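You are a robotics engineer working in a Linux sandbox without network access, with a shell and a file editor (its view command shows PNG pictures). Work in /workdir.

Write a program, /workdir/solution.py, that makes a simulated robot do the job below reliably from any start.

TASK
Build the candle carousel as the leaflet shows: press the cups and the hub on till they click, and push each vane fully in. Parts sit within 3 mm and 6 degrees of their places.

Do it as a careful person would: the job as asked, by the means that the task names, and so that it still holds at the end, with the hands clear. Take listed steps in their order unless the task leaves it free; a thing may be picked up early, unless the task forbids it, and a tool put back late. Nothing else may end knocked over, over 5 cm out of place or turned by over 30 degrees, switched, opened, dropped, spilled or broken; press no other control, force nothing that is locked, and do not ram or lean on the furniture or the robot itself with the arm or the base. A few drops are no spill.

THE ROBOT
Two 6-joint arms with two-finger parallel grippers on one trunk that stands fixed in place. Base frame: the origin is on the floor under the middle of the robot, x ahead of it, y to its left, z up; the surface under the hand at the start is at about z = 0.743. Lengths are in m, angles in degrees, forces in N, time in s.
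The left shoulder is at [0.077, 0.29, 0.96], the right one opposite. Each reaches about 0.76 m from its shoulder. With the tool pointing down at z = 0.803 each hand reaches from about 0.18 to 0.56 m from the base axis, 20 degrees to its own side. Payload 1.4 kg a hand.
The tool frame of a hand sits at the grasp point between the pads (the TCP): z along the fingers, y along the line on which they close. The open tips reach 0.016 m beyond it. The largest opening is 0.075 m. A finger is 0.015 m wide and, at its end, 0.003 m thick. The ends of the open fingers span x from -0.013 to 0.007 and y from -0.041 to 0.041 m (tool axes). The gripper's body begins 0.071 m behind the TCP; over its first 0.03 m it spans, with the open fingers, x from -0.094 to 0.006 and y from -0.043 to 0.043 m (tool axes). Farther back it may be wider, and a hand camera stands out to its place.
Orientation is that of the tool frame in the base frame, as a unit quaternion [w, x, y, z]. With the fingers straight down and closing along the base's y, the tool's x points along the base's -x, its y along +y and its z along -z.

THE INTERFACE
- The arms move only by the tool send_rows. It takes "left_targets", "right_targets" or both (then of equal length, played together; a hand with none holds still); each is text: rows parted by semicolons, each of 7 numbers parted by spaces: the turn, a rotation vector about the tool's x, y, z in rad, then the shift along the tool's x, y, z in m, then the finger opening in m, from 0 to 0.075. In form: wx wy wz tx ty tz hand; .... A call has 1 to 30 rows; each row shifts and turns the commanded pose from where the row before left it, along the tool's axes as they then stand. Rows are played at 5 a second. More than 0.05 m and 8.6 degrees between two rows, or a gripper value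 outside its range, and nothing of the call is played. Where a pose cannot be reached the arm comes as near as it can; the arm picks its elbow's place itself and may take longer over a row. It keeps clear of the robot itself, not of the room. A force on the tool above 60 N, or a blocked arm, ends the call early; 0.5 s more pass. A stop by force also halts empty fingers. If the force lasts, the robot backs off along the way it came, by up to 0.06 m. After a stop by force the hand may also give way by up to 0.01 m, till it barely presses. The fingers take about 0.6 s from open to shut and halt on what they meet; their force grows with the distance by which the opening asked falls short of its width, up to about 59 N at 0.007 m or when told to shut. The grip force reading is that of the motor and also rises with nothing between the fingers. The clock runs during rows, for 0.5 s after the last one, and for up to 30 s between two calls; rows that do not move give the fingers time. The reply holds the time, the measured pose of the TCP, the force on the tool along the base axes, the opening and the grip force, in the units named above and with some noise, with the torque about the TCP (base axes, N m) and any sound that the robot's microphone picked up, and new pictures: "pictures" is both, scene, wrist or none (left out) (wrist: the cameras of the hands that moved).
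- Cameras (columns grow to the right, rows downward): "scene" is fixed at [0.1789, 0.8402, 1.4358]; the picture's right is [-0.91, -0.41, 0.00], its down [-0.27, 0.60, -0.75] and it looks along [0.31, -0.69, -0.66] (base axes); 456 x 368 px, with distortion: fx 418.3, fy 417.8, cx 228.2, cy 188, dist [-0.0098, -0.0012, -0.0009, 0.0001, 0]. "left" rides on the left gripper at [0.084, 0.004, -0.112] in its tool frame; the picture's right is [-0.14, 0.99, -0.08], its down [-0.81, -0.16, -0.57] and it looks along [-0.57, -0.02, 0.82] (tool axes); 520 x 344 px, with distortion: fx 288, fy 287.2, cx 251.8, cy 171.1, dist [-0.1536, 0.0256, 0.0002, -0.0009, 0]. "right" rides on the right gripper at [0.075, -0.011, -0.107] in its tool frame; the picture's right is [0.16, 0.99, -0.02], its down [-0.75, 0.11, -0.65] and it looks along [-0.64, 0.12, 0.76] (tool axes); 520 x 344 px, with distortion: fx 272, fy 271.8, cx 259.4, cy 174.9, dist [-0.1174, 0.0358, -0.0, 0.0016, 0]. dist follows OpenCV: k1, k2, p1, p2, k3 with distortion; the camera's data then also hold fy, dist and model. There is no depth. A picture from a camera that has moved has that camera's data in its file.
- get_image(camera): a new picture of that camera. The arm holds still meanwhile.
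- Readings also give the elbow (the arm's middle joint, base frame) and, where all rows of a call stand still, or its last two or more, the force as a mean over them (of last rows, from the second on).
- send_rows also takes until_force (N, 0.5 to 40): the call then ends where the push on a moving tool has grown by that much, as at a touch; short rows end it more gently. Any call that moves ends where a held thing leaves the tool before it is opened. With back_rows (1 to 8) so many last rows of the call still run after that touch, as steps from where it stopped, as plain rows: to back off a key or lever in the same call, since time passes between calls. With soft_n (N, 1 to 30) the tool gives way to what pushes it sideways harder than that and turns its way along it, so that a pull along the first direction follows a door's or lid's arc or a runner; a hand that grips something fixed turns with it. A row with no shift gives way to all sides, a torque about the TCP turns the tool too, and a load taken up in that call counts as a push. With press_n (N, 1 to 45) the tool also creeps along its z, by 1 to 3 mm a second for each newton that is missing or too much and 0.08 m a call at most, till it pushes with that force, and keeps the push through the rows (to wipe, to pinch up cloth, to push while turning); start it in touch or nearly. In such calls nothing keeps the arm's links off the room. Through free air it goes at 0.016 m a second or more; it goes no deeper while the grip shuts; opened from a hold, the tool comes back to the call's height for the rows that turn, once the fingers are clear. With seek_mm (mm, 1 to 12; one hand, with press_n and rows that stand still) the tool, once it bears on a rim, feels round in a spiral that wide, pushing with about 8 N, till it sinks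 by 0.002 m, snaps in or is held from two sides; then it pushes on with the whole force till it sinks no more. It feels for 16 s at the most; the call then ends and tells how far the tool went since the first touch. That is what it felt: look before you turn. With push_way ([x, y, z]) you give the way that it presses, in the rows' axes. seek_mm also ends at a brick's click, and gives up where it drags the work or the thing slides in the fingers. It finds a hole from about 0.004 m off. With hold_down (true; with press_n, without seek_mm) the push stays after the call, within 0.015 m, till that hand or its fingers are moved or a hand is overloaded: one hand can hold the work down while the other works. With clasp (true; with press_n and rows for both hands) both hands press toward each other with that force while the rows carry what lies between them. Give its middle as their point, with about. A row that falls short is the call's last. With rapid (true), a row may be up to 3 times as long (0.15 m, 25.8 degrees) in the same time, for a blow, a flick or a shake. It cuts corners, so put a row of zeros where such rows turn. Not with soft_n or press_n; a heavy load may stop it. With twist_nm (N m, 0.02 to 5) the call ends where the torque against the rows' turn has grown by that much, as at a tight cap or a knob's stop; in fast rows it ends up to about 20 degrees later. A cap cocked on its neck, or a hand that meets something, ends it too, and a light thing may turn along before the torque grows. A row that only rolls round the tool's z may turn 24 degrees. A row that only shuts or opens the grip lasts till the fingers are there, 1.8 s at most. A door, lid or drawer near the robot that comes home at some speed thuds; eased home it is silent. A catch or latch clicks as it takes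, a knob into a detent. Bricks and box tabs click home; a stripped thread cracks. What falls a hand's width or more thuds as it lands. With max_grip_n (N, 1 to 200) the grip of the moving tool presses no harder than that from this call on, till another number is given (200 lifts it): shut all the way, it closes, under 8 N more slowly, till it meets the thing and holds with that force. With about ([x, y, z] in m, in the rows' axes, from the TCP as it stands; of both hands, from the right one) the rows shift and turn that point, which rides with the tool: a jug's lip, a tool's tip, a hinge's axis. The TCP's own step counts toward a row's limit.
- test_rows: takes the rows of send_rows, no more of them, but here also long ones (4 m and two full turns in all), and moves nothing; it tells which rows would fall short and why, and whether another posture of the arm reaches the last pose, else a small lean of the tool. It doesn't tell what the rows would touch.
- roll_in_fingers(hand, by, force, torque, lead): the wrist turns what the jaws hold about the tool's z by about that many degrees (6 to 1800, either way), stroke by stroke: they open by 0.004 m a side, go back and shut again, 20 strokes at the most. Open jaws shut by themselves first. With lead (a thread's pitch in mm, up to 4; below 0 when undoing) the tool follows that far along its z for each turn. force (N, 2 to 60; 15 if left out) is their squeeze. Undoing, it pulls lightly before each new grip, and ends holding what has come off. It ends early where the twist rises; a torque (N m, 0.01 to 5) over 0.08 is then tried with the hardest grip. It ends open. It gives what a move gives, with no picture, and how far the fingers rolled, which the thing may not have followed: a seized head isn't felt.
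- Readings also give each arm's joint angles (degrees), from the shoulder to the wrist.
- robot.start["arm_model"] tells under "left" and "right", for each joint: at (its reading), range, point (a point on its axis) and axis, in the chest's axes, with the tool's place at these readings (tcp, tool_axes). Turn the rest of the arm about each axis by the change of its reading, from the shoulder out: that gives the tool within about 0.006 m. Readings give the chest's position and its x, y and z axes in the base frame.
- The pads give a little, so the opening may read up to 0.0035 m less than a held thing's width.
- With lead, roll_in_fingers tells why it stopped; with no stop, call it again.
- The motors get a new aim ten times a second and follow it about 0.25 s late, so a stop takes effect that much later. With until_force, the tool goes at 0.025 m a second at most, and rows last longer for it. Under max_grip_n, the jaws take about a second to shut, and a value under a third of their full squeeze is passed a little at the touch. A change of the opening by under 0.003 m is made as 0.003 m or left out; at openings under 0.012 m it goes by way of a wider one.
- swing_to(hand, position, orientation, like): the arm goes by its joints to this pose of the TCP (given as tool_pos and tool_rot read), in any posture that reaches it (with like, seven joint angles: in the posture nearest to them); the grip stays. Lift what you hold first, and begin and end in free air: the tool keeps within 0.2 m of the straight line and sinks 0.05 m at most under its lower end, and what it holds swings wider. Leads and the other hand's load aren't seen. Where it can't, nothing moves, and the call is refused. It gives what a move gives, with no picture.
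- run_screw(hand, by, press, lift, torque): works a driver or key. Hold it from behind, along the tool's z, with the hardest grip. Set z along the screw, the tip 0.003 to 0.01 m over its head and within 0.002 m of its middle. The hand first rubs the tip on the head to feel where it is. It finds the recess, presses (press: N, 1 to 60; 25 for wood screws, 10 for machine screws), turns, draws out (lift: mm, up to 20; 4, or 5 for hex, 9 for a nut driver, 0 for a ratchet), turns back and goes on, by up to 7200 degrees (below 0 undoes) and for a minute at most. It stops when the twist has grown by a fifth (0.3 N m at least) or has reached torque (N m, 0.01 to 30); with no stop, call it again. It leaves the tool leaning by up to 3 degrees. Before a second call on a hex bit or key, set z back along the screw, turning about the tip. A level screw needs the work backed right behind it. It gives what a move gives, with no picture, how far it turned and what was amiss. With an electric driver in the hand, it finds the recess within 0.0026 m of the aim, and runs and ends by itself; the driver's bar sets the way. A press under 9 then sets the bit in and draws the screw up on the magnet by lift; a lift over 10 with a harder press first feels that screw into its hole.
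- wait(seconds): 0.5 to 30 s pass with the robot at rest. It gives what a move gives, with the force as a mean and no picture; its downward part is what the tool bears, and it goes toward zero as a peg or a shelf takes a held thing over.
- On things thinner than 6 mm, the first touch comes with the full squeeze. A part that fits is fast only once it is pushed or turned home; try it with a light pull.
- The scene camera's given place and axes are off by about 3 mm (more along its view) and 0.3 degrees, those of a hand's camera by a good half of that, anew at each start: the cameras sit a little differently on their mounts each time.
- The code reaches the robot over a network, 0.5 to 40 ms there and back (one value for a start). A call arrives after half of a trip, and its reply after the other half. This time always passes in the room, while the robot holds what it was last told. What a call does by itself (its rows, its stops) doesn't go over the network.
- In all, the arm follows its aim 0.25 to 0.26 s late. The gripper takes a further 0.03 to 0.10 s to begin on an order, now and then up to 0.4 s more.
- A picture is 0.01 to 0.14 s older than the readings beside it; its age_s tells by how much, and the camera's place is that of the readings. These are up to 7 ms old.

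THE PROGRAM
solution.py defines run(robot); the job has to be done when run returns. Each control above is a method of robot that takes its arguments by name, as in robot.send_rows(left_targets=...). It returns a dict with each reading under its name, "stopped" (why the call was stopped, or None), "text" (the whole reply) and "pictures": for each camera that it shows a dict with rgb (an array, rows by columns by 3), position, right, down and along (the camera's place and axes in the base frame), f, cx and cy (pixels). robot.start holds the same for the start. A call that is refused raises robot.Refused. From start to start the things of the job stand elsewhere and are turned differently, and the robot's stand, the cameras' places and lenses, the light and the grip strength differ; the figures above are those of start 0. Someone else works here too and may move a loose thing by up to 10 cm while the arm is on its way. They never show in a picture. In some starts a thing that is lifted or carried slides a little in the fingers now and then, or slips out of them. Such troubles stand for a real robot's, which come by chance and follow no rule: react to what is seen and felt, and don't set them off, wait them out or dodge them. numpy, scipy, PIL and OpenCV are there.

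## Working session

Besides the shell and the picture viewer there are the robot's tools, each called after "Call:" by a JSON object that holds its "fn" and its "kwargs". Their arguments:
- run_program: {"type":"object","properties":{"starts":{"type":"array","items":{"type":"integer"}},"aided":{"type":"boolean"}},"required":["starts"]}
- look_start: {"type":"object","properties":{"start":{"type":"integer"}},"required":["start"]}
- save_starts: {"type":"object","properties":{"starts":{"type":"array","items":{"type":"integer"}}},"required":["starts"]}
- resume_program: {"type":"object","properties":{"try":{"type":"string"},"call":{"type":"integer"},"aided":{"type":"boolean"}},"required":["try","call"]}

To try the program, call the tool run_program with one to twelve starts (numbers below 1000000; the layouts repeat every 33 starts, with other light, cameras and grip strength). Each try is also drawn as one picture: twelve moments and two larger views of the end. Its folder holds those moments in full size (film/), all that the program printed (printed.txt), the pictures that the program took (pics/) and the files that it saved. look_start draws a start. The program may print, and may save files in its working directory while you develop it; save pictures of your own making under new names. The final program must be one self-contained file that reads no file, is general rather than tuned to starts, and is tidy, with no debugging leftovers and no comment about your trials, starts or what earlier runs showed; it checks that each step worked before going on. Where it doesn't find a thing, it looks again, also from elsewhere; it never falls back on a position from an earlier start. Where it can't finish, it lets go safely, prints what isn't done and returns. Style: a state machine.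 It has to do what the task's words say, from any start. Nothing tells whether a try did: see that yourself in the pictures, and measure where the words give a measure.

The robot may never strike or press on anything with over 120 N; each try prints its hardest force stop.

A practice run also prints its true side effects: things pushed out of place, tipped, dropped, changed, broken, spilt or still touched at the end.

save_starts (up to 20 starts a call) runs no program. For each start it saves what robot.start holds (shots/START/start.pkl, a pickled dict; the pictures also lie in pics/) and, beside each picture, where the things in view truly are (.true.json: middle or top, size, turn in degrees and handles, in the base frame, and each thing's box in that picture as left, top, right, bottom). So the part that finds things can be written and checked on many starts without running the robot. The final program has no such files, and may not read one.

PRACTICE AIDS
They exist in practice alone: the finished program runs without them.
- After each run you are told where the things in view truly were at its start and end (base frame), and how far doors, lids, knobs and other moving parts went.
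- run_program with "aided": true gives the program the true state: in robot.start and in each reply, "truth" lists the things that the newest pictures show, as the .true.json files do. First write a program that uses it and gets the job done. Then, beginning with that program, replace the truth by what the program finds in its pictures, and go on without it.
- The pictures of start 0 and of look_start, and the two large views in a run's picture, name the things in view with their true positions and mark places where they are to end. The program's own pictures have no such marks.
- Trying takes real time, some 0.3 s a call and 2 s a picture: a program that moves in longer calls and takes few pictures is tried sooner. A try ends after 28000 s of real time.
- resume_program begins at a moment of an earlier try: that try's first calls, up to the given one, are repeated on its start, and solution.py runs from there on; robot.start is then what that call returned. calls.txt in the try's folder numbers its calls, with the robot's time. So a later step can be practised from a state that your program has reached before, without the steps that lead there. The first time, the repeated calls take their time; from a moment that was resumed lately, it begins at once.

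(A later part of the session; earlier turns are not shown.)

View /workdir/tmp/a.png

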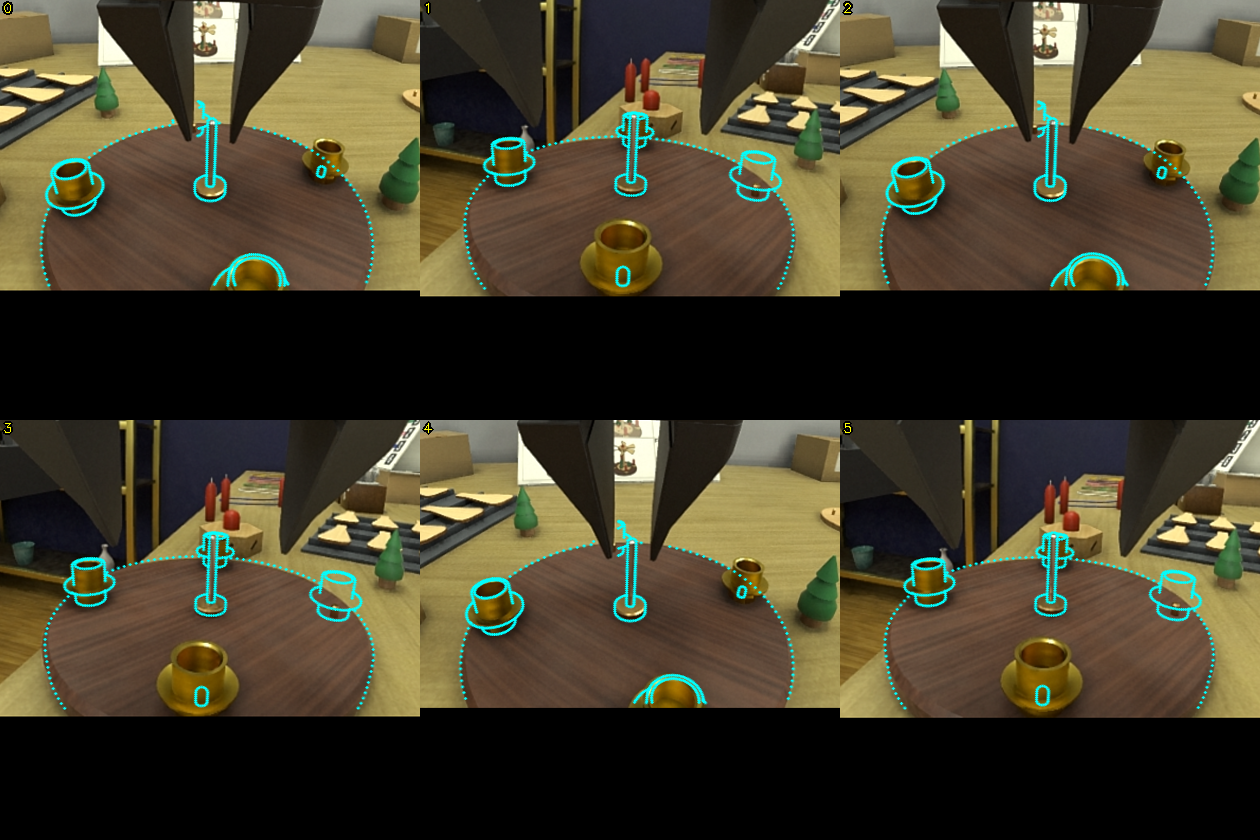

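```bash
cd /workdir; for r in runs/05[3489]_* runs/063_*; do echo -n "$r: "; grep -A14 "JOB slide" $r/dev.txt | grep -E "JOB slide|turn foot" | sed -E 's/.*foot (\[[^]]*\]) -> (\[[^]]*\]) turn ([-0-9]+).*/(\3/; s/ *turn foot (.*)/ \1)/' | head -14 | tr -d '\n'; echo; done; grep -n "" runs/063_start170/dev.txt | grep -v "      fit\|      push" | awk -F: '$1>700' | grep -v "approach\|grasp\|release\|review\|  slide" | cut -c1-170 | head -150
```

```text
runs/053_start107: (-29 5.0)choose t980 c787 JOB slide right spindle [405.   12.8 755.4] -> [405.   12.8 755.4] turn 15 pitch 30 cost 0.0choose t1336 c1058 JOB slide right hub [403.8  12.5 940.4] -> [403.8  12.5 940.4] turn -30 pitch 29 cost 0.0choose t1462 c1149 JOB slide right hub [403.5  12.3 940.2] -> [403.5  12.3 940.2] turn -60 pitch 29 cost 0.0choose t1598 c1246 JOB slide right hub [403.5  12.1 940.2] -> [403.5  12.1 940.2] turn -60 pitch 29 cost 0.0choose t1732 c1343 JOB slide right hub [403.5  12.3 940.3] -> [403.5  12.3 940.3] turn -60 pitch 29 cost 0.0
runs/053_start108: (22 -22.0)choose t1017 c823 JOB slide left spindle [404.4 -98.  766. ] -> [404.4 -98.  766. ] turn -75 pitch 28 cost 0.0choose t1617 c1275 JOB slide right hub [ 407.2 -100.4  947.9] -> [ 407.2 -100.4  947.9] turn 75 pitch 29 cost 0.0choose t1745 c1372 JOB slide right hub [ 406.8 -100.3  947.9] -> [ 406.8 -100.3  947.9] turn 75 pitch 29 cost 0.0
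runs/053_start109: (-28 12.0)
runs/053_start110: (23 -0.0)
runs/054_start111: (31 -2.0)choose t964 c788 JOB slide right spindle [485.9 -91.4 763.7] -> [485.9 -91.4 763.7] turn 15 pitch 29 cost 0.0choose t1077 c862 JOB slide right spindle [486.2 -91.1 763.8] -> [486.2 -91.1 763.8] turn 60 pitch 29 cost 0.0choose t1118 c882 JOB slide right spindle [486.6 -91.1 764.9] -> [486.6 -91.1 764.9] turn 60 pitch 29 cost 0.0choose t1874 c1392 JOB slide right hub [486.2 -91.8 950.8] -> [486.2 -91.8 950.8] turn -15 pitch 29 cost 0.0choose t2183 c1566 JOB slide right hub [486.9 -91.4 950.3] -> [486.9 -91.4 950.3] turn 75 pitch 37 cost 0.1choose t2509 c1761 JOB slide right hub [486.7 -91.6 950.7] -> [486.7 -91.6 950.7] turn 90 pitch 37 cost 0.1
runs/054_start112: (-19(-16 24.0)choose t829 c684 JOB slide right spindle [425.2   4.6 775.1] -> [425.2   4.6 775.1] turn 30 pitch 29 cost 0.0choose t1591 c1236 JOB slide right hub [424.5   5.9 960.3] -> [424.5   5.9 960.3] turn 30 pitch 29 cost 0.0choose t1756 c1356 JOB slide left hub [424.    6.2 960.4] -> [424.    6.2 960.4] turn 60 pitch 29 cost 0.0choose t1848 c1410 JOB slide right hub [424.5   6.7 961.2] -> [424.5   6.7 961.2] turn 30 pitch 30 cost 0.2choose t2020 c1524 JOB slide left hub [424.4   6.3 960.4] -> [424.4   6.3 960.4] turn 45 pitch 29 cost 0.0
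runs/054_start113: (18 -20.0)choose t1161 c887 JOB slide left spindle [440.6 -81.5 776.3] -> [440.6 -81.5 776.3] turn 15 pitch 30 cost 0.1choose t1800 c1342 JOB slide right hub [439.  -82.9 965.6] -> [439.  -82.9 965.6] turn 45 pitch 29 cost 0.0choose t1965 c1458 JOB slide right hub [439.2 -82.  965.7] -> [439.2 -82.  965.7] turn 75 pitch 30 cost 0.0choose t2181 c1589 JOB slide right hub [440.  -81.4 965.5] -> [440.  -81.4 965.5] turn 60 pitch 29 cost 0.0
runs/054_start114: (32 -2.0)choose t1243 c980 JOB slide right hub [ 400.9 -118.1  969.6] -> [ 400.9 -118.1  969.6] turn 15 pitch 29 cost 0.0choose t1397 c1088 JOB slide right hub [ 401.6 -118.9  969.7] -> [ 401.6 -118.9  969.7] turn 45 pitch 29 cost 0.0choose t1797 c1340 JOB slide right hub [ 401.8 -118.6  968.9] -> [ 401.8 -118.6  968.9] turn 60 pitch 29 cost 0.0choose t2399 c1720 JOB slide right hub [ 401.9 -119.4  969.6] -> [ 401.9 -119.4  969.6] turn 60 pitch 29 cost 0.0choose t2576 c1836 JOB slide right hub [ 401.8 -118.4  969.8] -> [ 401.8 -118.4  969.8] turn 90 pitch 29 cost 0.2choose t2862 c2006 JOB slide right hub [ 401.  -118.5  969.3] -> [ 401.  -118.5  969.3] turn -52 pitch 29 cost 0.0choose t3086 c2114 JOB slide right hub [ 400.6 -119.3  971. ] -> [ 400.6 -119.3  971. ] turn -60 pitch 37 cost 0.1choose t3311 c2261 JOB slide right hub [ 400.1 -119.6  970.5] -> [ 400.1 -119.6  970.5] turn 90 pitch 38 cost 0.3
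runs/054_start115: (19 -1.0)choose t1090 c872 JOB slide left spindle [432.9 -33.3 770.1] -> [432.9 -33.3 770.1] turn 75 pitch 29 cost 0.0choose t1635 c1246 JOB slide right hub [432.4 -35.1 969. ] -> [432.4 -35.1 969. ] turn -30 pitch 29 cost 0.0choose t1744 c1321 JOB slide right hub [433.  -35.1 968.9] -> [433.  -35.1 968.9] turn -75 pitch 29 cost 0.0choose t1913 c1444 JOB slide right hub [433.3 -34.5 968.3] -> [433.3 -34.5 968.3] turn -60 pitch 29 cost 0.0
runs/054_start116: (38 -13.0)choose t898 c687 JOB slide right spindle [415.  -46.4 768.3] -> [415.  -46.4 768.3] turn -30 pitch 30 cost 0.0choose t1618 c1176 JOB slide right hub [413.9 -48.  950.4] -> [413.9 -48.  950.4] turn 60 pitch 29 cost 0.0choose t1741 c1263 JOB slide right hub [414.4 -47.6 950.4] -> [414.4 -47.6 950.4] turn 75 pitch 30 cost 0.0choose t1944 c1413 JOB slide left hub [414.3 -47.4 950. ] -> [414.3 -47.4 950. ] turn 60 pitch 29 cost 0.0
runs/054_start117: (34 -6.0)choose t787 c637 JOB slide left spindle [445.7 -38.9 772.8] -> [445.7 -38.9 772.8] turn 45 pitch 28 cost 0.0choose t976 c766 JOB slide left spindle [443.8 -37.6 771.4] -> [443.8 -37.6 771.4] turn 60 pitch 28 cost 0.0choose t1018 c790 JOB slide left spindle [446.3 -37.  773.1] -> [446.3 -37.  773.1] turn 75 pitch 29 cost 0.0choose t1457 c1126 JOB slide right hub [445.2 -38.5 976.8] -> [445.2 -38.5 976.8] turn -30 pitch 29 cost 0.0choose t1567 c1202 JOB slide right hub [445.7 -38.3 976.7] -> [445.7 -38.3 976.7] turn -75 pitch 37 cost 0.1choose t1720 c1331 JOB slide right hub [445.3 -38.6 976.7] -> [445.3 -38.6 976.7] turn -60 pitch 29 cost 0.0choose t1912 c1475 JOB slide right hub [445.1 -38.7 976.8] -> [445.1 -38.7 976.8] turn -60 pitch 37 cost 0.1
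runs/054_start118: (21 0.0)choose t896 c715 JOB slide left spindle [ 407.6 -100.9  764.9] -> [ 407.6 -100.9  764.9] turn -30 pitch 28 cost 0.0choose t1331 c1029 JOB slide right hub [ 407.6 -102.7  947.4] -> [ 407.6 -102.7  947.4] turn 15 pitch 29 cost 0.0choose t1454 c1126 JOB slide right hub [ 408.1 -102.   947.3] -> [ 408.1 -102.   947.3] turn 75 pitch 29 cost 0.0choose t1587 c1226 JOB slide right hub [ 408.1 -101.6  947.3] -> [ 408.1 -101.6  947.3] turn 45 pitch 29 cost 0.0choose t1710 c1318 JOB slide right hub [ 408.1 -101.6  947.2] -> [ 408.1 -101.6  947.2] turn -90 pitch 29 cost 0.0choose t1786 c1355 JOB slide right hub [ 408.1 -102.4  947.5] -> [ 408.1 -102.4  947.5] turn -67 pitch 29 cost 0.0
runs/058_start119: (20 -7.0)
runs/058_start122: (37 -9.0)
runs/058_start124: (35 -2.0)
runs/058_start125: (29 -6.0)(60 -49.1)
runs/058_start128: (31 -0.0)
runs/058_start131: (30 -8.0)
runs/058_start137: (37 -22.0)
runs/058_start138: (39 -2.0)(-60 41.8)
runs/059_start101: (-3 1.0)
runs/059_start105: (39 -8.0)
runs/059_start122: (37 -14.0)
runs/059_start124: (34 -3.0)
runs/063_start120: (35 -44.0)
runs/063_start121: (-31 16.0)(-90 83.9)(-90 79.8)(-90 79.8)
runs/063_start123: (-43 10.0)
runs/063_start126: (-30 3.0)(90 -50.2)(90 -39.9)(90 -30.4)
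runs/063_start152: (20 -12.0)
runs/063_start155: (37
runs/063_start157: (34 -0.0)
runs/063_start170: (37 -4.0)(-90 89.5)(-90 89.0)(-90 89.4)(-90 89.4)(-90 89.7)(-90 89.8)
707:      turn foot -7.9
710:choose t2374 c1505 JOB carry right cup [ 532.  -220.   740.1] -> [391.   46.3 761. ] pitch 0 cost 0.1
716:  lift t2401 c1525 
722:  carry t2405 c1528 hold [ 0.5 -2.2 -2.3] [-0.5  0.4 -0.1]
728:  sight t2411 c1533 rel [ 5.9 -8.1 -3.6] [1.5 1.3 2. ]
730:    seen rel [-0.9 -0.2 18.2] [ 0.9  0.8 -0.4]
731:## Setback in 'align': the cup does not show over its seat
732:  recover t2416 c1542 
733:## The cup did not go home; trying again.
734:  back_out t2419 c1543 
740:  sight t2431 c1549 rel [  6.2 -10.   -5.3] [0.2 0.3 1.6]
743:  recover t2434 c1553 
744:## The cup did not go home; trying again.
745:  back_out t2438 c1554 
751:  sight t2450 c1560 rel [24.4 11.9 30. ] [ 3.7 -4.7  1.2]
754:  recover t2456 c1565 
759:  carry t2463 c1569 hold [ 27.3  -7.2 109.9] [-0.5  0.4 -0.1]
766:  sight t2470 c1574 rel [ 6.8 -5.2 -1.3] [-0.1  0.1 -1.5]
768:    seen rel [-3.  -0.2 19.3] [-0.  -0.  -0.2]
769:## Setback in 'align': the cup does not show over its seat
770:  recover t2474 c1581 
771:## The cup did not go home; trying again.
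774:  recover t2477 c1584 
775:## The cup did not go home; trying again.
778:  recover t2481 c1588 
783:  carry t2492 c1592 hold [ 34.4  -0.8 141.6] [-0.5  0.4 -0.1]
788:  set_down t2496 c1597 
789:   !! 2497.8 {'heard': 'thud'}
792:      turn cup 0.0
796:  recover t2512 c1607 
797:  search t2565 c1630 parts 20
798:choose t2565 c1630 JOB carry right cup [ 555.4 -319.4  765. ] -> [ 463.4 -109.7  760.1] pitch 24 cost 3.5
804:  lift t2611 c1644 
809:  carry t2617 c1647 hold [-0.3  0.  -0.8] [-0.  -2.7  0.3]
814:  set_down t2621 c1652 
816:      turn cup 0.0
819:choose t2633 c1659 JOB carry left cup [ 460.8 -110.   759.3] -> [458.5 440.8 749. ] pitch 25 cost 4.7
825:  lift t2665 c1678 
830:  carry t2677 c1682 hold [-0.1  1.  -0.3] [0.1 1.6 1.2]
835:  set_down t2681 c1687 
837:      turn cup 0.0
840:choose t2694 c1694 JOB carry left cup [460.1 434.4 746.9] -> [450.  480.  740.2] pitch 9 cost 0.8
846:  lift t2714 c1708 
851:  carry t2722 c1711 hold [ 1.4  0.6 -2.3] [ 0.2 -1.5 -0.1]
856:  set_down t2726 c1716 
858:      turn cup -0.0
861:choose t2739 c1723 JOB carry left cup [453.6 481.7 739.7] -> [390.   48.6 759.9] pitch 3 cost 0.5
867:  lift t2760 c1738 
872:  carry t2766 c1741 hold [ 0.1  0.5 -0.7] [-0.   0.4 -0. ]
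878:  sight t2773 c1746 rel [ 5.3 -4.8 40.7] [0.2 0.1 0.6]
880:    seen rel [-2.6  0.1 24.4] [-0.3 -0.1 -0.4]
882:    seen rel [-4.1  1.2 27.5] [ 0.   0.2 -0.1]
884:    seen rel [-4.4  1.7 28.7] [0.  0.6 0.4]
886:    seen rel [-4.3  2.1 29.9] [0.2 0.7 0.3]
887:  align t2796 c1781 rel [-3.2  2.2 29.5] [0.2 0.5 0. ]
888:    sway 2.8 rel [-2.8  2.1 29.2] [0.3 0.5 0. ]
889:  insert t2805 c1785 rel [-2.9  1.8 29.2] [ 1.2 -0.1 -0.4]
890:  lower t2806 c1786 rel [ 0.8  0.3 30.6] [ 0.7  0.2 -0.4]
915:  press t2849 c1813 rel [ 0.3 -0.9 31.9] [ 0.3  0.3 -0.1]
916:## The cup did not go home; trying again.
917:    sway 3.2 rel [ 0.3 -0.9 31.9] [ 0.3  0.3 -0.1]
918:  back_out t2853 c1816 
943:  press t2892 c1842 rel [-0.1 -1.5 31.8] [-0.1  0.4 -0.2]
944:## The cup did not go home; trying again.
945:    sway 3.0 rel [-0.1 -1.5 31.8] [-0.1  0.4 -0.2]
946:  back_out t2896 c1845 
974:  press t2939 c1874 rel [ 7.  -3.8 35.3] [ 0.3 -0.7 -0.4]
975:## The cup did not go home; trying again.
976:  back_out t2940 c1875 
982:  sight t2947 c1880 rel [ 9.4 -2.4 26.2] [ 1.1 -0.4 -0.9]
984:    seen rel [ 9.2 -0.5 24.9] [-0.3 -1.6 -0.4]
986:    seen rel [ 9.1 -0.6 24.8] [-0.6 -1.7 -0.2]
988:    seen rel [ 8.8 -0.7 24.9] [-0.5 -1.8  0. ]
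989:  align t2966 c1908 rel [ 8.4 -1.5 25.1] [-0.3 -1.9 -0.3]
990:    sway 5.3 rel [ 8.2 -1.4 24.6] [-0.3 -2.4 -0.1]
991:  insert t2974 c1912 rel [ 4.8 -5.1 24.5] [-0.3 -1.8 -0.3]
992:  lower t2975 c1913 rel [ 0.8 -0.7 25.9] [ 0.6 -0.4 -0.3]
1020:  press t3025 c1943 rel [ 2.9  1.7 27.6] [ 1.7 -0.5 -0.3]
1021:## The cup did not go home; trying again.
1022:    sway 2.7 rel [ 2.9  1.7 27.6] [ 1.7 -0.5 -0.3]
1023:  back_out t3028 c1946 
1051:  press t3072 c1975 rel [ 2.5  1.9 27.6] [ 0.7 -0.7 -0.3]
1052:## The cup did not go home; trying again.
1053:    sway 2.4 rel [ 2.5  1.9 27.6] [ 0.7 -0.7 -0.3]
1054:  back_out t3076 c1978 
1079:  press t3114 c2004 rel [ 7.3 -2.7 33.1] [ 0.4 -0.9 -0.4]
1080:## The cup did not go home; trying again.
1081:  back_out t3115 c2005 
1086:  carry t3122 c2008 hold [-1.3  1.   0.7] [-0.   0.4 -0. ]
1091:  set_down t3126 c2012 
1093:      turn cup 0.0
1096:choose t3137 c2019 JOB carry left cup [459.3 430.5 738.8] -> [388.   51.1 757.7] pitch 0 cost 1.0
1102:  lift t3157 c2034 
1107:  carry t3163 c2037 hold [-2.   0.2 -1. ] [ 0.1  0.1 -0. ]
1113:  sight t3170 c2042 rel [ 1.2 -3.1 39.4] [0.1 0.2 0.2]
1115:    seen rel [-2.5  0.2 26.8] [-0.1 -0.1 -0.3]
1117:    seen rel [-2.9  0.2 27.7] [-0.   0.4  0.2]
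1119:    seen rel [-3.2  1.3 28.5] [0.1 0.5 0.1]
1121:    seen rel [-2.7 -0.1 27.9] [0.1 0.5 0.3]
1122:  align t3194 c2077 rel [-2.7  1.  27.6] [0.1 0.4 0.1]
1123:    sway 2.5 rel [-2.8  1.  27. ] [-0.   0.4  0.1]
1124:  insert t3202 c2081 rel [-2.7  0.9 27.3] [ 0.5  0.2 -0.3]
1125:  lower t3203 c2082 rel [ 0.4  0.1 28.5] [ 0.4  0.3 -0.3]
1153:  press t3251 c2112 rel [ 3.4 -3.2 34.6] [ 0.5 -0.2 -0.3]
1154:## The cup did not go home; trying again.
1155:    sway 2.5 rel [ 3.4 -3.2 34.6] [ 0.5 -0.2 -0.3]
1156:  back_out t3255 c2115 
1184:  press t3298 c2144 rel [ 4.  -6.7 33.5] [-0.9 -0.6 -0.2]
1185:## The cup did not go home; trying again.
1186:    sway 2.3 rel [ 4.  -6.7 33.5] [-0.9 -0.6 -0.2]
1187:  back_out t3302 c2147 
1212:  press t3341 c2173 rel [ 7.1 -5.4 29.3] [-0.8 -1.7 -0. ]
1213:## The cup did not go home; trying again.
1214:  back_out t3342 c2174 
1220:  sight t3349 c2179 rel [ 9.9 -3.5 26.3] [-0.4 -1.5 -0.1]
1222:    seen rel [ 9.4 -2.3 25.3] [-0.7 -1.7 -0.4]
1224:    seen rel [ 9.2 -2.7 24.3] [-1.1 -2.1 -0.1]
1226:    seen rel [ 8.3 -2.1 26.4] [-0.8 -1.6  0.1]
1228:    seen rel [ 7.8 -2.4 27.3] [-0.9 -1.6  0.3]
1229:  align t3372 c2214 rel [ 7.3 -3.2 27.1] [-1.  -1.9  0. ]
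1230:    sway 2.8 rel [ 7.3 -3.5 26.6] [-1.  -1.9  0. ]
1231:  insert t3380 c2218 rel [ 5.7 -5.3 27.1] [-0.5 -1.8 -0.4]
1232:  lower t3382 c2219 rel [ 0.4 -0.5 28.8] [ 0.5 -0.2 -0.3]
1257:  press t3425 c2246 rel [ 4.  -0.4 32.9] [ 0.3 -0.1 -0.2]
1258:## The cup did not go home; trying again.
1259:    sway 2.1 rel [ 4.  -0.4 32.9] [ 0.3 -0.1 -0.2]
1260:  back_out t3429 c2249 
1285:  press t3468 c2275 rel [ 8.1 -2.4 30.4] [ 0.  -1.1  0. ]
1286:## The cup did not go home; trying again.
1287:    sway 3.0 rel [ 8.1 -2.4 30.4] [ 0.  -1.1  0. ]
1288:  back_out t3471 c2278 
1316:  press t3515 c2307 rel [ 8.2 -4.4 29.8] [-0.4 -1.5 -0.1]
1317:## The cup did not go home; trying again.
1318:  back_out t3516 c2308 
1323:  carry t3522 c2311 hold [-3.1  1.   0.3] [ 0.1  0.1 -0. ]
1328:  set_down t3526 c2315 
1330:      turn cup 0.0
1333:choose t3536 c2322 
1334:  finish t3541 c2323 
1335:## Not done: 1 x cup not fitted, 4 x candle not fitted, 1 x spindle not fitted, 3 x fir not fitted, 1 x hub not fitted, 6 x vane not fitted.
```

```bash
cd /workdir && grep -n "" runs/063_start123/dev.txt | grep -v "      fit\|      push\|seen rel\|  lift\|  release\|  lower" | cut -c1-150 | head -190
```

```text
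1:  survey t104 c88 parts 20
2:choose t104 c88 JOB carry right candle [380.7 -69.9 747.5] -> [ 480.  -280.   750.8] pitch 29 cost 0.0
6:  approach t131 c99 miss [ 0.3 -0.5  0.1]
7:  grasp t133 c100 width 16.6 of 17.8
13:   FORCED DROP candle [394.4 -60.4 865.3]
14:   !! 140.0 {'heard': 'thud'}
15:## Setback in 'carry': dropped for practice
16:  recover t146 c110 
17:  search t187 c132 parts 20
18:choose t187 c132 JOB carry left candle [394.8 -61.6 748.5] -> [390.  500.  750.8] pitch 37 cost 0.1
22:  approach t212 c143 miss [-0.1 -0.3  0. ]
23:  grasp t214 c144 width 16.6 of 17.8
29:  carry t224 c149 hold [-0.   1.   0.3] [ 0.4 -1.  -0.3]
34:  set_down t228 c153 
37:  review t239 c160 
38:choose t239 c160 JOB carry right spindle [ 554.7 -144.9  750.9] -> [ 480.  -270.   750.8] pitch 45 cost 0.2
42:  approach t260 c174 miss [ 0.1 -0.5  0.4]
43:  grasp t263 c175 width 16.6 of 17.8
49:  carry t270 c180 hold [ 0.1  0.7 -1.3] [ 0.  -1.5 -0. ]
54:  set_down t276 c188 
56:      turn spindle -9.0
58:  review t288 c195 
59:choose t288 c195 JOB slide left foot [468.8  57.  750.8] -> [450.  -60.  750.8] turn -43 pitch 29 cost 0.1
63:  approach t306 c207 miss [ 0.4 -0.1  0.5]
64:  grasp t308 c208 width 5.1 of 5.3
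65:  slide t316 c212 
67:      turn foot 10.0
69:  review t325 c219 
70:choose t325 c219 JOB carry left cup [313.4 -65.9 747.5] -> [360.5 -46.2 767.3] pitch 0 cost 0.1
75:## Setback in 'approach': a cup is not where it was
76:  recover t341 c231 
77:  search t401 c254 parts 20
78:choose t401 c254 JOB carry right cup [ 326.9 -159.2  748.4] -> [360.5 -46.2 767.3] pitch 0 cost 0.0
82:  approach t431 c264 miss [0.6 0.3 0.1]
83:  grasp t435 c266 width 21.8 of 22.7
89:   FORCED DROP cup [ 356.5 -114.8  852.7]
90:   !! 442.3 {'heard': 'thud, thud'}
91:## Setback in 'carry': dropped for practice
92:  recover t448 c276 
93:  search t505 c298 parts 20
94:choose t505 c298 JOB carry left cup [322.3  78.  749. ] -> [360.5 -46.2 767.3] pitch 0 cost 0.1
98:  approach t541 c309 miss [ 0.9 -0.1 -0. ]
99:  grasp t545 c311 width 22.4 of 22.7
105:  carry t553 c316 hold [-1.3  0.5  0.7] [-0.   0.   0.1]
111:  sight t558 c321 rel [-0.1  1.2 41.9] [0.1 0.2 0.3]
116:  align t566 c334 rel [0.  0.  9.4] [ 0.1  0.1 -0.1]
117:    sway 5.1 rel [ 0.2 -0.4  6.4] [-0.3 -0.1 -0.1]
118:  insert t571 c338 rel [-2.9 -2.   6.2] [-0.   0.1 -0.2]
126:   !! 586.5 {'heard': 'snap'}
128:  press t588 c349 rel [ 0.5 -0.2  0.6] [ 0.3 -0.2 -0.2]
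132:## A cup is fitted.
133:  inspect t593 c353 
134:choose t593 c353 JOB carry right cup [293.2  -0.1 748.1] -> [ 441.8 -139.4  765.7] pitch 0 cost 0.0
138:  approach t614 c366 miss [ 0.1  0.1 -0.7]
139:  grasp t618 c368 width 22.4 of 22.7
145:  carry t625 c373 hold [-0.4  1.  -1. ] [-0.2  0.2  0.1]
151:  sight t632 c378 rel [ 0.5 -0.7 39.4] [ 0.  -0.1 -0.3]
160:  align t648 c406 rel [ 0.3 -0.6 10.2] [-0.3  0.   0. ]
161:    sway 12.3 rel [ 2.  -0.   2.1] [-0.1 -0.4  0. ]
162:    rub rel [ 2.6 -5.3  4.2] [-0.5 -0.1 -0.3] rel [ 0.6 -0.6  1.1] [-0.   0.  -0.4]
163:    sway 13.4 rel [ 1.3 -0.5  0.9] [ 0.  -0.2 -0.2]
164:  insert t669 c416 rel [ 2.  -5.6  3.1] [-0.4 -0.  -0.2]
165:## The cup did not go home; trying again.
168:  back_out t677 c424 
174:  sight t681 c429 rel [ 6.2 -9.1 38.4] [-0.5  0.1  1.1]
179:  align t689 c443 rel [ 0.1 -0.2  9.5] [-0.  -0.1 -0.2]
180:    sway 15.4 rel [0.9 0.2 1.7] [ 0.1 -0.3 -0.1]
181:    rub rel [ 1.2 -2.4  3.2] [ 0.1 -0.1 -0.3] rel [ 2.9  0.1 -1.3] [-0.2 -0.5 -0.2]
182:    sway 13.2 rel [ 2.9  0.8 -1. ] [ 0.1 -0.5  0. ]
183:  insert t710 c453 rel [ 0.8 -5.   1.3] [-0.5  0.3 -0.4]
184:## The cup did not go home; trying again.
187:  back_out t718 c461 
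193:  sight t727 c466 rel [ 1.2 -7.1 38.9] [-0.8  0.8  0.5]
198:  align t736 c481 rel [-0.2  0.1  9.1] [ 0.1 -0.1  0.1]
199:    sway 14.9 rel [1.1 0.4 2. ] [ 0.2 -0.5  0. ]
200:    rub rel [ 1.5 -4.4  3.2] [-0.3 -0.4 -0.2] rel [ 1.1 -1.2  0.6] [ 0.  -0.3 -0.2]
201:    sway 8.2 rel [ 1.  -0.7  0.3] [ 0.  -0.2 -0.1]
202:  insert t757 c491 rel [ 0.5 -4.4  1.6] [-0.   0.4 -0.3]
210:   !! 773.9 {'heard': 'snap'}
212:  press t776 c502 rel [ 0.1 -0.1 -5.4] [-0.3  0.2 -0. ]
216:## A cup is fitted.
217:  inspect t780 c506 
218:choose t780 c506 JOB carry right cup [ 359.7 -297.3  748.2] -> [450.5  32.9 770.1] pitch 0 cost 0.0
222:  approach t795 c519 miss [-0.1  0.2 -0. ]
223:  grasp t799 c521 width 22.7 of 22.7
229:  carry t809 c526 hold [-1.1  0.6 -1.2] [ 0.2  0.2 -0. ]
235:  sight t815 c531 rel [-3.8  1.4 40.3] [-0.5  0.2  0.6]
242:  align t825 c550 rel [-0.1 -0.4 10.2] [-0.1  0.1 -0.1]
243:    sway 2.9 rel [ 0.5 -0.3  5.2] [-0.  -0.1  0. ]
244:  insert t831 c554 rel [ 2.1 -2.9  5.2] [ 0.1  0.1 -0.5]
255:   !! 851.6 {'heard': 'snap'}
257:  press t854 c568 rel [-1.2  1.2 -3.1] [-0.2  0.3  0. ]
261:## A cup is fitted.
262:  inspect t858 c572 
263:choose t858 c572 JOB carry right cup [450.1 -53.4 771.9] -> [ 349.6 -227.5  771.9] pitch 33 cost 4.4
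267:  approach t882 c588 miss [-9.5 -1.2 -8.1]
268:## Setback in 'grasp': the fingers closed to 21 mm, which does not suit the cup
269:  recover t889 c593 
271:  search t946 c615 parts 20
272:choose t946 c615 JOB carry right cup [451.6 -54.5 739. ] -> [532.9 -68.  765.3] pitch 0 cost 2.1
277:## Setback in 'approach': a cup is not where it was
278:  recover t976 c625 
279:  search t1042 c647 parts 20
280:choose t1042 c647 JOB carry right cup [442.  -49.6 741.9] -> [310.   90.  750.8] pitch 16 cost 2.3
284:## Setback in 'approach': a cup is not where it was
285:  recover t1074 c657 
287:  search t1184 c689 parts 20
288:choose t1184 c689 JOB carry right cup [452.2 -53.2 738.1] -> [532.9 -68.  765.3] pitch 0 cost 2.1
292:  approach t1218 c706 miss [ 1.1  0.5 -9.2]
293:  grasp t1223 c708 width 20.5 of 22.7
300:  carry t1233 c713 hold [-14.4   1.6   7.8] [-0.4 -0.  -0.1]
302:## Setback in 'sight': a foot is not where it was
303:  recover t1236 c717 
304:## The cup did not go home; trying again.
305:  back_out t1236 c717 
307:  press t1239 c720 rel [-7.9 -2.1  9.6] [-0.4  2.2 -0.2]
311:## A cup is fitted.
312:  inspect t1242 c724 
313:choose t1242 c724 
323:  search t1292 c746 parts 20
334:  survey t1392 c831 parts 20
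345:  survey t1498 c917 parts 20
356:  survey t1604 c1003 parts 20
357:  survey t1604 c1003 parts 20
358:choose t1604 c1003 
359:  finish t1610 c1004 
360:## Not done: 4 x candle not fitted, 1 x spindle not fitted, 3 x fir not fitted, 1 x hub not fitted, 6 x vane not fitted.
```

View /workdir/runs/063_start123/film.png

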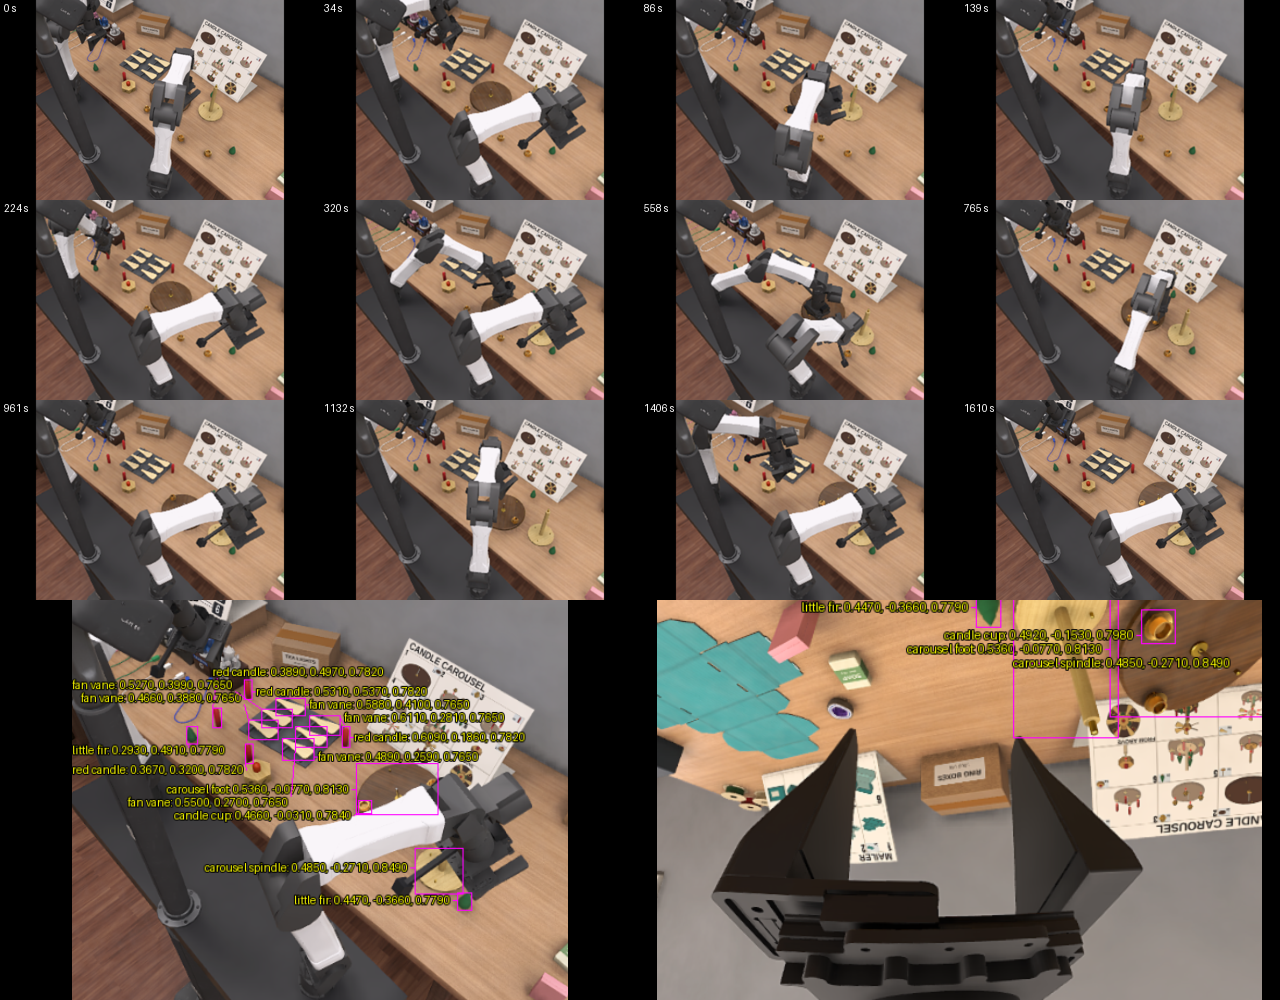

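```bash
cd /workdir && sed -n '160,190p' runs/063_start123/dev.txt | cut -c1-220; echo; grep -n "" runs/063_start126/dev.txt | grep -v "      push\|seen rel\|  lift\|  release\|  lower" | tail -42 | cut -c1-150; grep -h "sway" runs/063_*/dev.txt | awk '{printf "%s ", $2}'
```

```text
  align t648 c406 rel [ 0.3 -0.6 10.2] [-0.3  0.   0. ]
    sway 12.3 rel [ 2.  -0.   2.1] [-0.1 -0.4  0. ]
    rub rel [ 2.6 -5.3  4.2] [-0.5 -0.1 -0.3] rel [ 0.6 -0.6  1.1] [-0.   0.  -0.4]
    sway 13.4 rel [ 1.3 -0.5  0.9] [ 0.  -0.2 -0.2]
  insert t669 c416 rel [ 2.  -5.6  3.1] [-0.4 -0.  -0.2]
## The cup did not go home; trying again.
      fit measure [101, 102] foot 0.77 [-3.1  0.8  1.2] [ 0.  0. -1.] cup 0.45 [ 0.2  0.1 -0.5] [ 0. -0.  0.]
    seen rel [ 6.8 -6.3  1.4] [-0.4 -0.   0.8]
  back_out t677 c424 
      fit check_hold [104, 105] cup 0.46 [-0.4 -2.1  0.8] [ 0.  0. -0.]
      fit check_hold [104, 105] cup 0.45 [-0.5 -2.1  0.9] [ 0.  0. -0.]
      fit check_hold [104, 105] cup 0.25 [ 9.8  4.5 -5.1] [ 0.  0. -0.]
      fit check_hold [104, 105] cup 0.23 [ 9.6  7.5 12.3] [ 0.  0. -0.]
      fit sight [104, 105] foot 0.78 [ 0.4  0.5 -1.1] [-0.  -0.  -0.3]
  sight t681 c429 rel [ 6.2 -9.1 38.4] [-0.5  0.1  1.1]
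      fit measure [106, 107] foot 0.79 [ 0.1 -1.   0.5] [-0.   0.  -0.1] cup 0.38 [ 1.   2.2 -3.2] [-0.  0.  0.]
    seen rel [ 2.   2.  15.6] [ 0.1 -0.1  0.3]
      fit measure [108, 109] foot 0.82 [ 0.4  0.1 -0.3] [-0. -0. -0.] cup 0.36 [-0.2  0.8 -0. ] [ 0.  0. -0.]
    seen rel [-0.3  1.1 12.5] [-0.1  0.1  0. ]
  align t689 c443 rel [ 0.1 -0.2  9.5] [-0.  -0.1 -0.2]
    sway 15.4 rel [0.9 0.2 1.7] [ 0.1 -0.3 -0.1]
    rub rel [ 1.2 -2.4  3.2] [ 0.1 -0.1 -0.3] rel [ 2.9  0.1 -1.3] [-0.2 -0.5 -0.2]
    sway 13.2 rel [ 2.9  0.8 -1. ] [ 0.1 -0.5  0. ]
  insert t710 c453 rel [ 0.8 -5.   1.3] [-0.5  0.3 -0.4]
## The cup did not go home; trying again.
      fit measure [110, 111] foot 0.82 [-0.7  0.  -1.2] [ 0.  -0.  -0.5] cup 0.36 [-0.   0.1  0.5] [ 0. -0.  0.]
    seen rel [ 2.3 -5.1  3.1] [-0.5  0.3  0.1]
  back_out t718 c461 
      fit check_hold [113, 114] cup 0.49 [ 0.1 -2.4  2.9] [ 0.  0. -0.]
      fit check_hold [113, 114] cup 0.49 [-0.1 -2.6  3.3] [ 0.  0. -0.]
      fit check_hold [113, 114] cup 0.29 [8.2 2.2 0.3] [ 0.  0. -0.]

581:  align t1468 c1020 rel [-0.1  0.1 10.3] [0.  0.1 0.1]
582:    rub rel [4.8 0.2 4.6] [-0.2 -1.5  0.4] rel [-3.4  2.8  1.4] [ 0.3  0.9 -0.1]
583:  insert t1482 c1024 rel [2.9 3.1 0.9] [ 0.2 -0.4  0.7]
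586:  press t1486 c1028 rel [0.9 0.2 1. ] [-0.3 -0.6 -0.2]
588:      fit measure [222, 223] spindle 0.87 [-1.7  2.  -0.1] [0. 0. 3.] fir 0.58 [4.2 1.9 1.1] [-0.2 -0.   0.6]
590:## A fir is fitted.
591:  inspect t1491 c1034 
592:      fit roll_call [224, 225, 226, 227] foot 0.77 [-3.4 -1.4  0. ] [-0.  -0.   3.2]
593:      turn spindle -16.2
594:      fit roll_call [225, 226] candle 0.74 [ 4.  -5.6  1.1] [ 0.1  0.3 -0.1]
595:      fit roll_call [224, 225, 226, 227] candle 0.80 [ 8.7 -7.2  1.5] [ 0.4  2.3 -0. ]
596:      fit roll_call [224, 225, 226, 227] candle 0.85 [ 6.1 -4.   1. ] [0.7 0.2 0.1]
597:      fit roll_call [224, 225, 226, 227] candle 0.79 [ 9.3 -2.6  1.3] [ 0.5 -0.1  0. ]
598:      fit roll_call [224, 225, 226, 227] fir 0.69 [2.3 1.4 1.8] [0.3 0.5 0. ]
599:      fit roll_call [225, 226, 227] fir 0.70 [2.7 3.2 1.8] [0.  0.4 0. ]
600:      fit roll_call [224, 225, 226, 227] fir 0.73 [0.6 2.9 1.9] [0.1 0.7 0. ]
601:  roll_call t1530 c1048 
602:choose t1530 c1048 JOB carry left hub [376.6 344.  734.6] -> [421.   77.6 934.6] pitch 21 cost 0.1
603:      fit confirm [228] hub 0.90 [ 0.8  0.6 -1.2] [ 0.   0.  -0.1]
604:      fit confirm [228, 229] hub 0.91 [ 0.2  0.5 -0.7] [0. 0. 0.]
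605:      fit confirm [228, 229, 230] hub 0.90 [ 0.2  0.1 -0.4] [ 0.  0. -0.]
606:  approach t1552 c1063 miss [-1.   0.5 -0.3]
607:  grasp t1555 c1064 width 19.6 of 20.8
609:      fit check_hold [231] hub 0.91 [ 0.7  0.8 -0.1] [-0.2 -0.5 -0.1]
610:      fit check_hold [231] hub 0.91 [ 0.8  0.8 -0.1] [-0.2 -0.5 -0.1]
611:      fit check_hold [231] hub 0.91 [ 0.8  0.8 17.6] [-0.2 -0.5 -0.1]
612:      fit check_hold [231] hub 0.21 [-2.4 -1.8  2.1] [-3.1  8.2 -3.3]
613:   FORCED DROP hub [459.  285.9 956.4]
614:   !! 1561.8 {'heard': 'thud'}
615:## Setback in 'carry': dropped for practice
616:  recover t1568 c1074 
617:  search t1641 c1105 parts 19
618:  survey t1755 c1189 parts 19
619:choose t1755 c1189 
620:  survey t1874 c1272 parts 19
621:choose t1874 c1272 
622:  survey t1994 c1358 parts 19
623:choose t1994 c1358 
624:  survey t1994 c1358 parts 19
625:choose t1994 c1358 
626:  finish t2016 c1359 
627:## Not done: 1 x hub not fitted, 6 x vane not fitted.
2.9 2.9 2.3 2.5 2.4 2.6 2.4 3.3 5.1 12.3 13.4 15.4 13.2 14.9 8.2 2.9 6.3 14.4 5.3 8.8 15.9 6.7 2.3 2.2 2.3 1.8 2.3 2.5 2.6 2.3 7.3 10.5 9.3 3.7 8.0 6.7 2.4 2.9 2.8 2.8 3.2 3.0 5.3 2.7 2.4 2.5 2.5 2.3 2.8 2.1 3.0 
```

View /workdir/runs/063_start126/film.png

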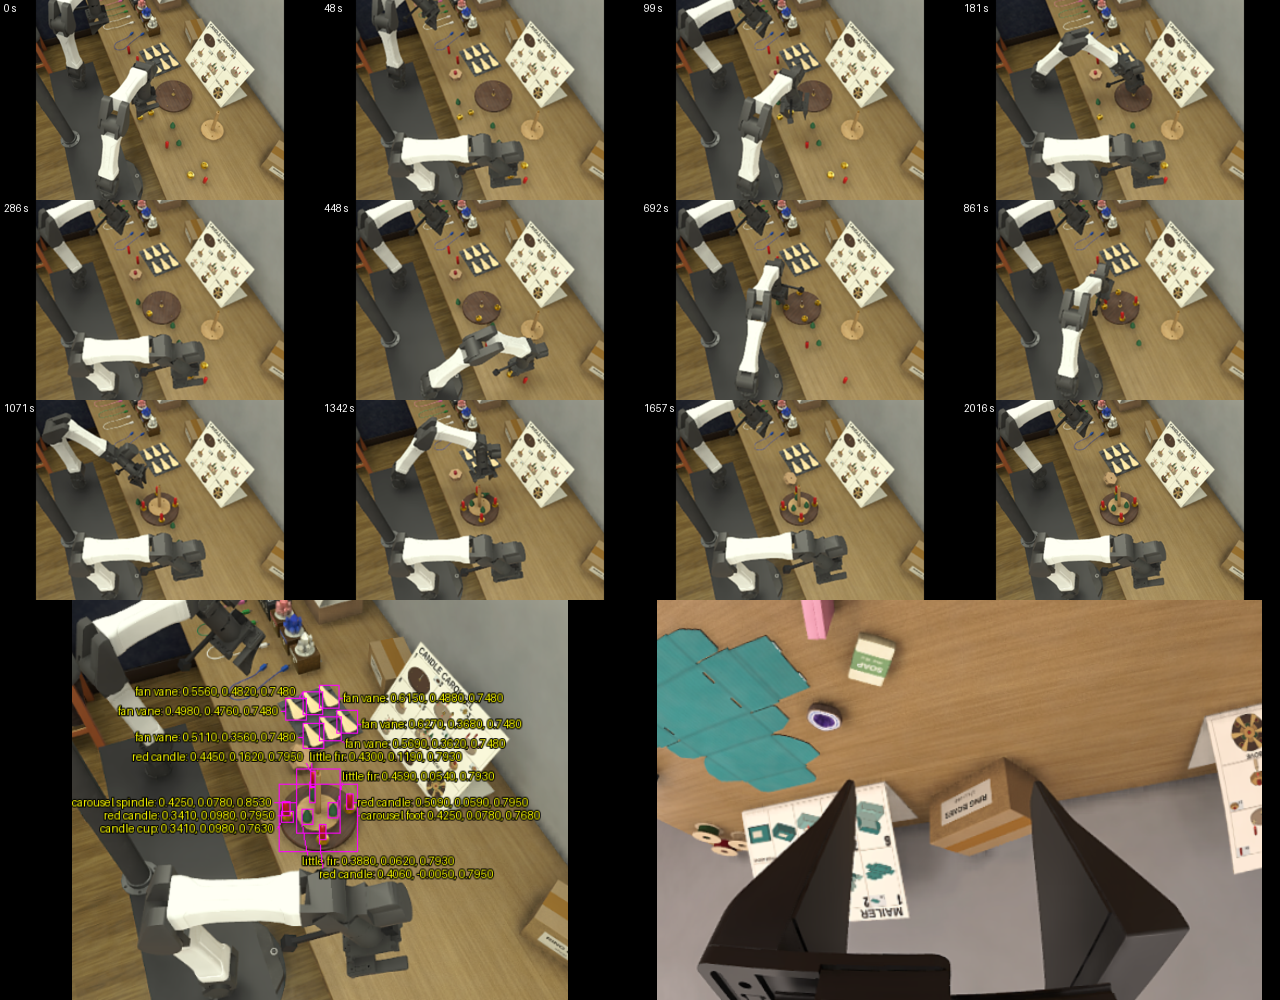

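```bash
cd /workdir/dev; cat zc.py; OMP_NUM_THREADS=1 python zc.py 063_start123 cup 104 105 106 107 108 109; sed -n '140,159p' ../runs/063_start123/dev.txt | cut -c1-200
```

```text
# zc.py RUN kind i j ...: crops round the highest loose part of a kind
from lib import *
R=Run(sys.argv[1]); ids=[int(x) for x in sys.argv[3:]]; ims=[]
for i in ids:
    P=R.parts(min(i+1,len(R)-1)); c=max((p for p in P if p.kind==sys.argv[2] and not p.seat),key=lambda p:p.place[2])
    ims.append(crop(R[i],c.middle(),40,[c]))
mont(ims,'a',4,1,['%d %s'%(i,R[i].side) for i in ids])
  lift t621 c370 
      fit check_hold [90] cup 0.75 [ 0.5  1.1 -2.5] [-0. -0.  0.]
      fit check_hold [90] cup 0.74 [ 0.6  1.3 -2.8] [-0. -0.  0.]
      fit check_hold [90] cup 0.46 [2.2 4.8 5.9] [-0. -0.  0.]
      fit check_hold [90] cup 0.14 [-0.7  2.2 -1.9] [-0. -0.  0.]
  carry t625 c373 hold [-0.4  1.  -1. ] [-0.2  0.2  0.1]
      fit check_hold [91, 92] cup 0.52 [ 0.9 -0.3  0.8] [ 0.  0. -0.]
      fit check_hold [91, 92] cup 0.53 [ 1.  -0.3  0.8] [ 0.  0. -0.]
      fit check_hold [91, 92] cup 0.32 [4.5 2.7 6.4] [ 0.  0. -0.]
      fit check_hold [91, 92] cup 0.15 [-4.9 -1.2  5.1] [ 0.  0. -0.]
      fit sight [91, 92] foot 0.77 [-0.3 -1.  -0.4] [-0.  -0.   0.3]
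  sight t632 c378 rel [ 0.5 -0.7 39.4] [ 0.  -0.1 -0.3]
      fit measure [93, 94] foot 0.75 [-0.2 -0.8  0.6] [-0.  0.  0.] cup 0.42 [-0.6  2.  -2.7] [ 0.  0. -0.]
    seen rel [-1.5  1.5 16. ] [ 0.   0.1 -0.3]
      fit measure [95, 96] foot 0.75 [-0.3 -0.1  0.6] [-0.  -0.   0.1] cup 0.46 [ 0.3  1.3 -2.5] [ 0.  0. -0.]
    seen rel [0.6 1.8 7.3] [ 0.  -0.1 -0. ]
      fit measure [97, 98] foot 0.78 [-0.3  0.3  0.3] [-0.  -0.  -0.2] cup 0.44 [ 1.2  1.4 -3.1] [0. 0. 0.]
    seen rel [1.4 0.5 6.6] [ 0.   0.2 -0. ]
      fit measure [99, 100] foot 0.77 [ 0.7  0.8 -1.2] [-0.   0.   0.1] cup 0.44 [-0.9 -0.6  2.6] [ 0.  0. -0.]
    seen rel [-1.9 -2.7 14.3] [-0.1 -0.1 -0.1]
```

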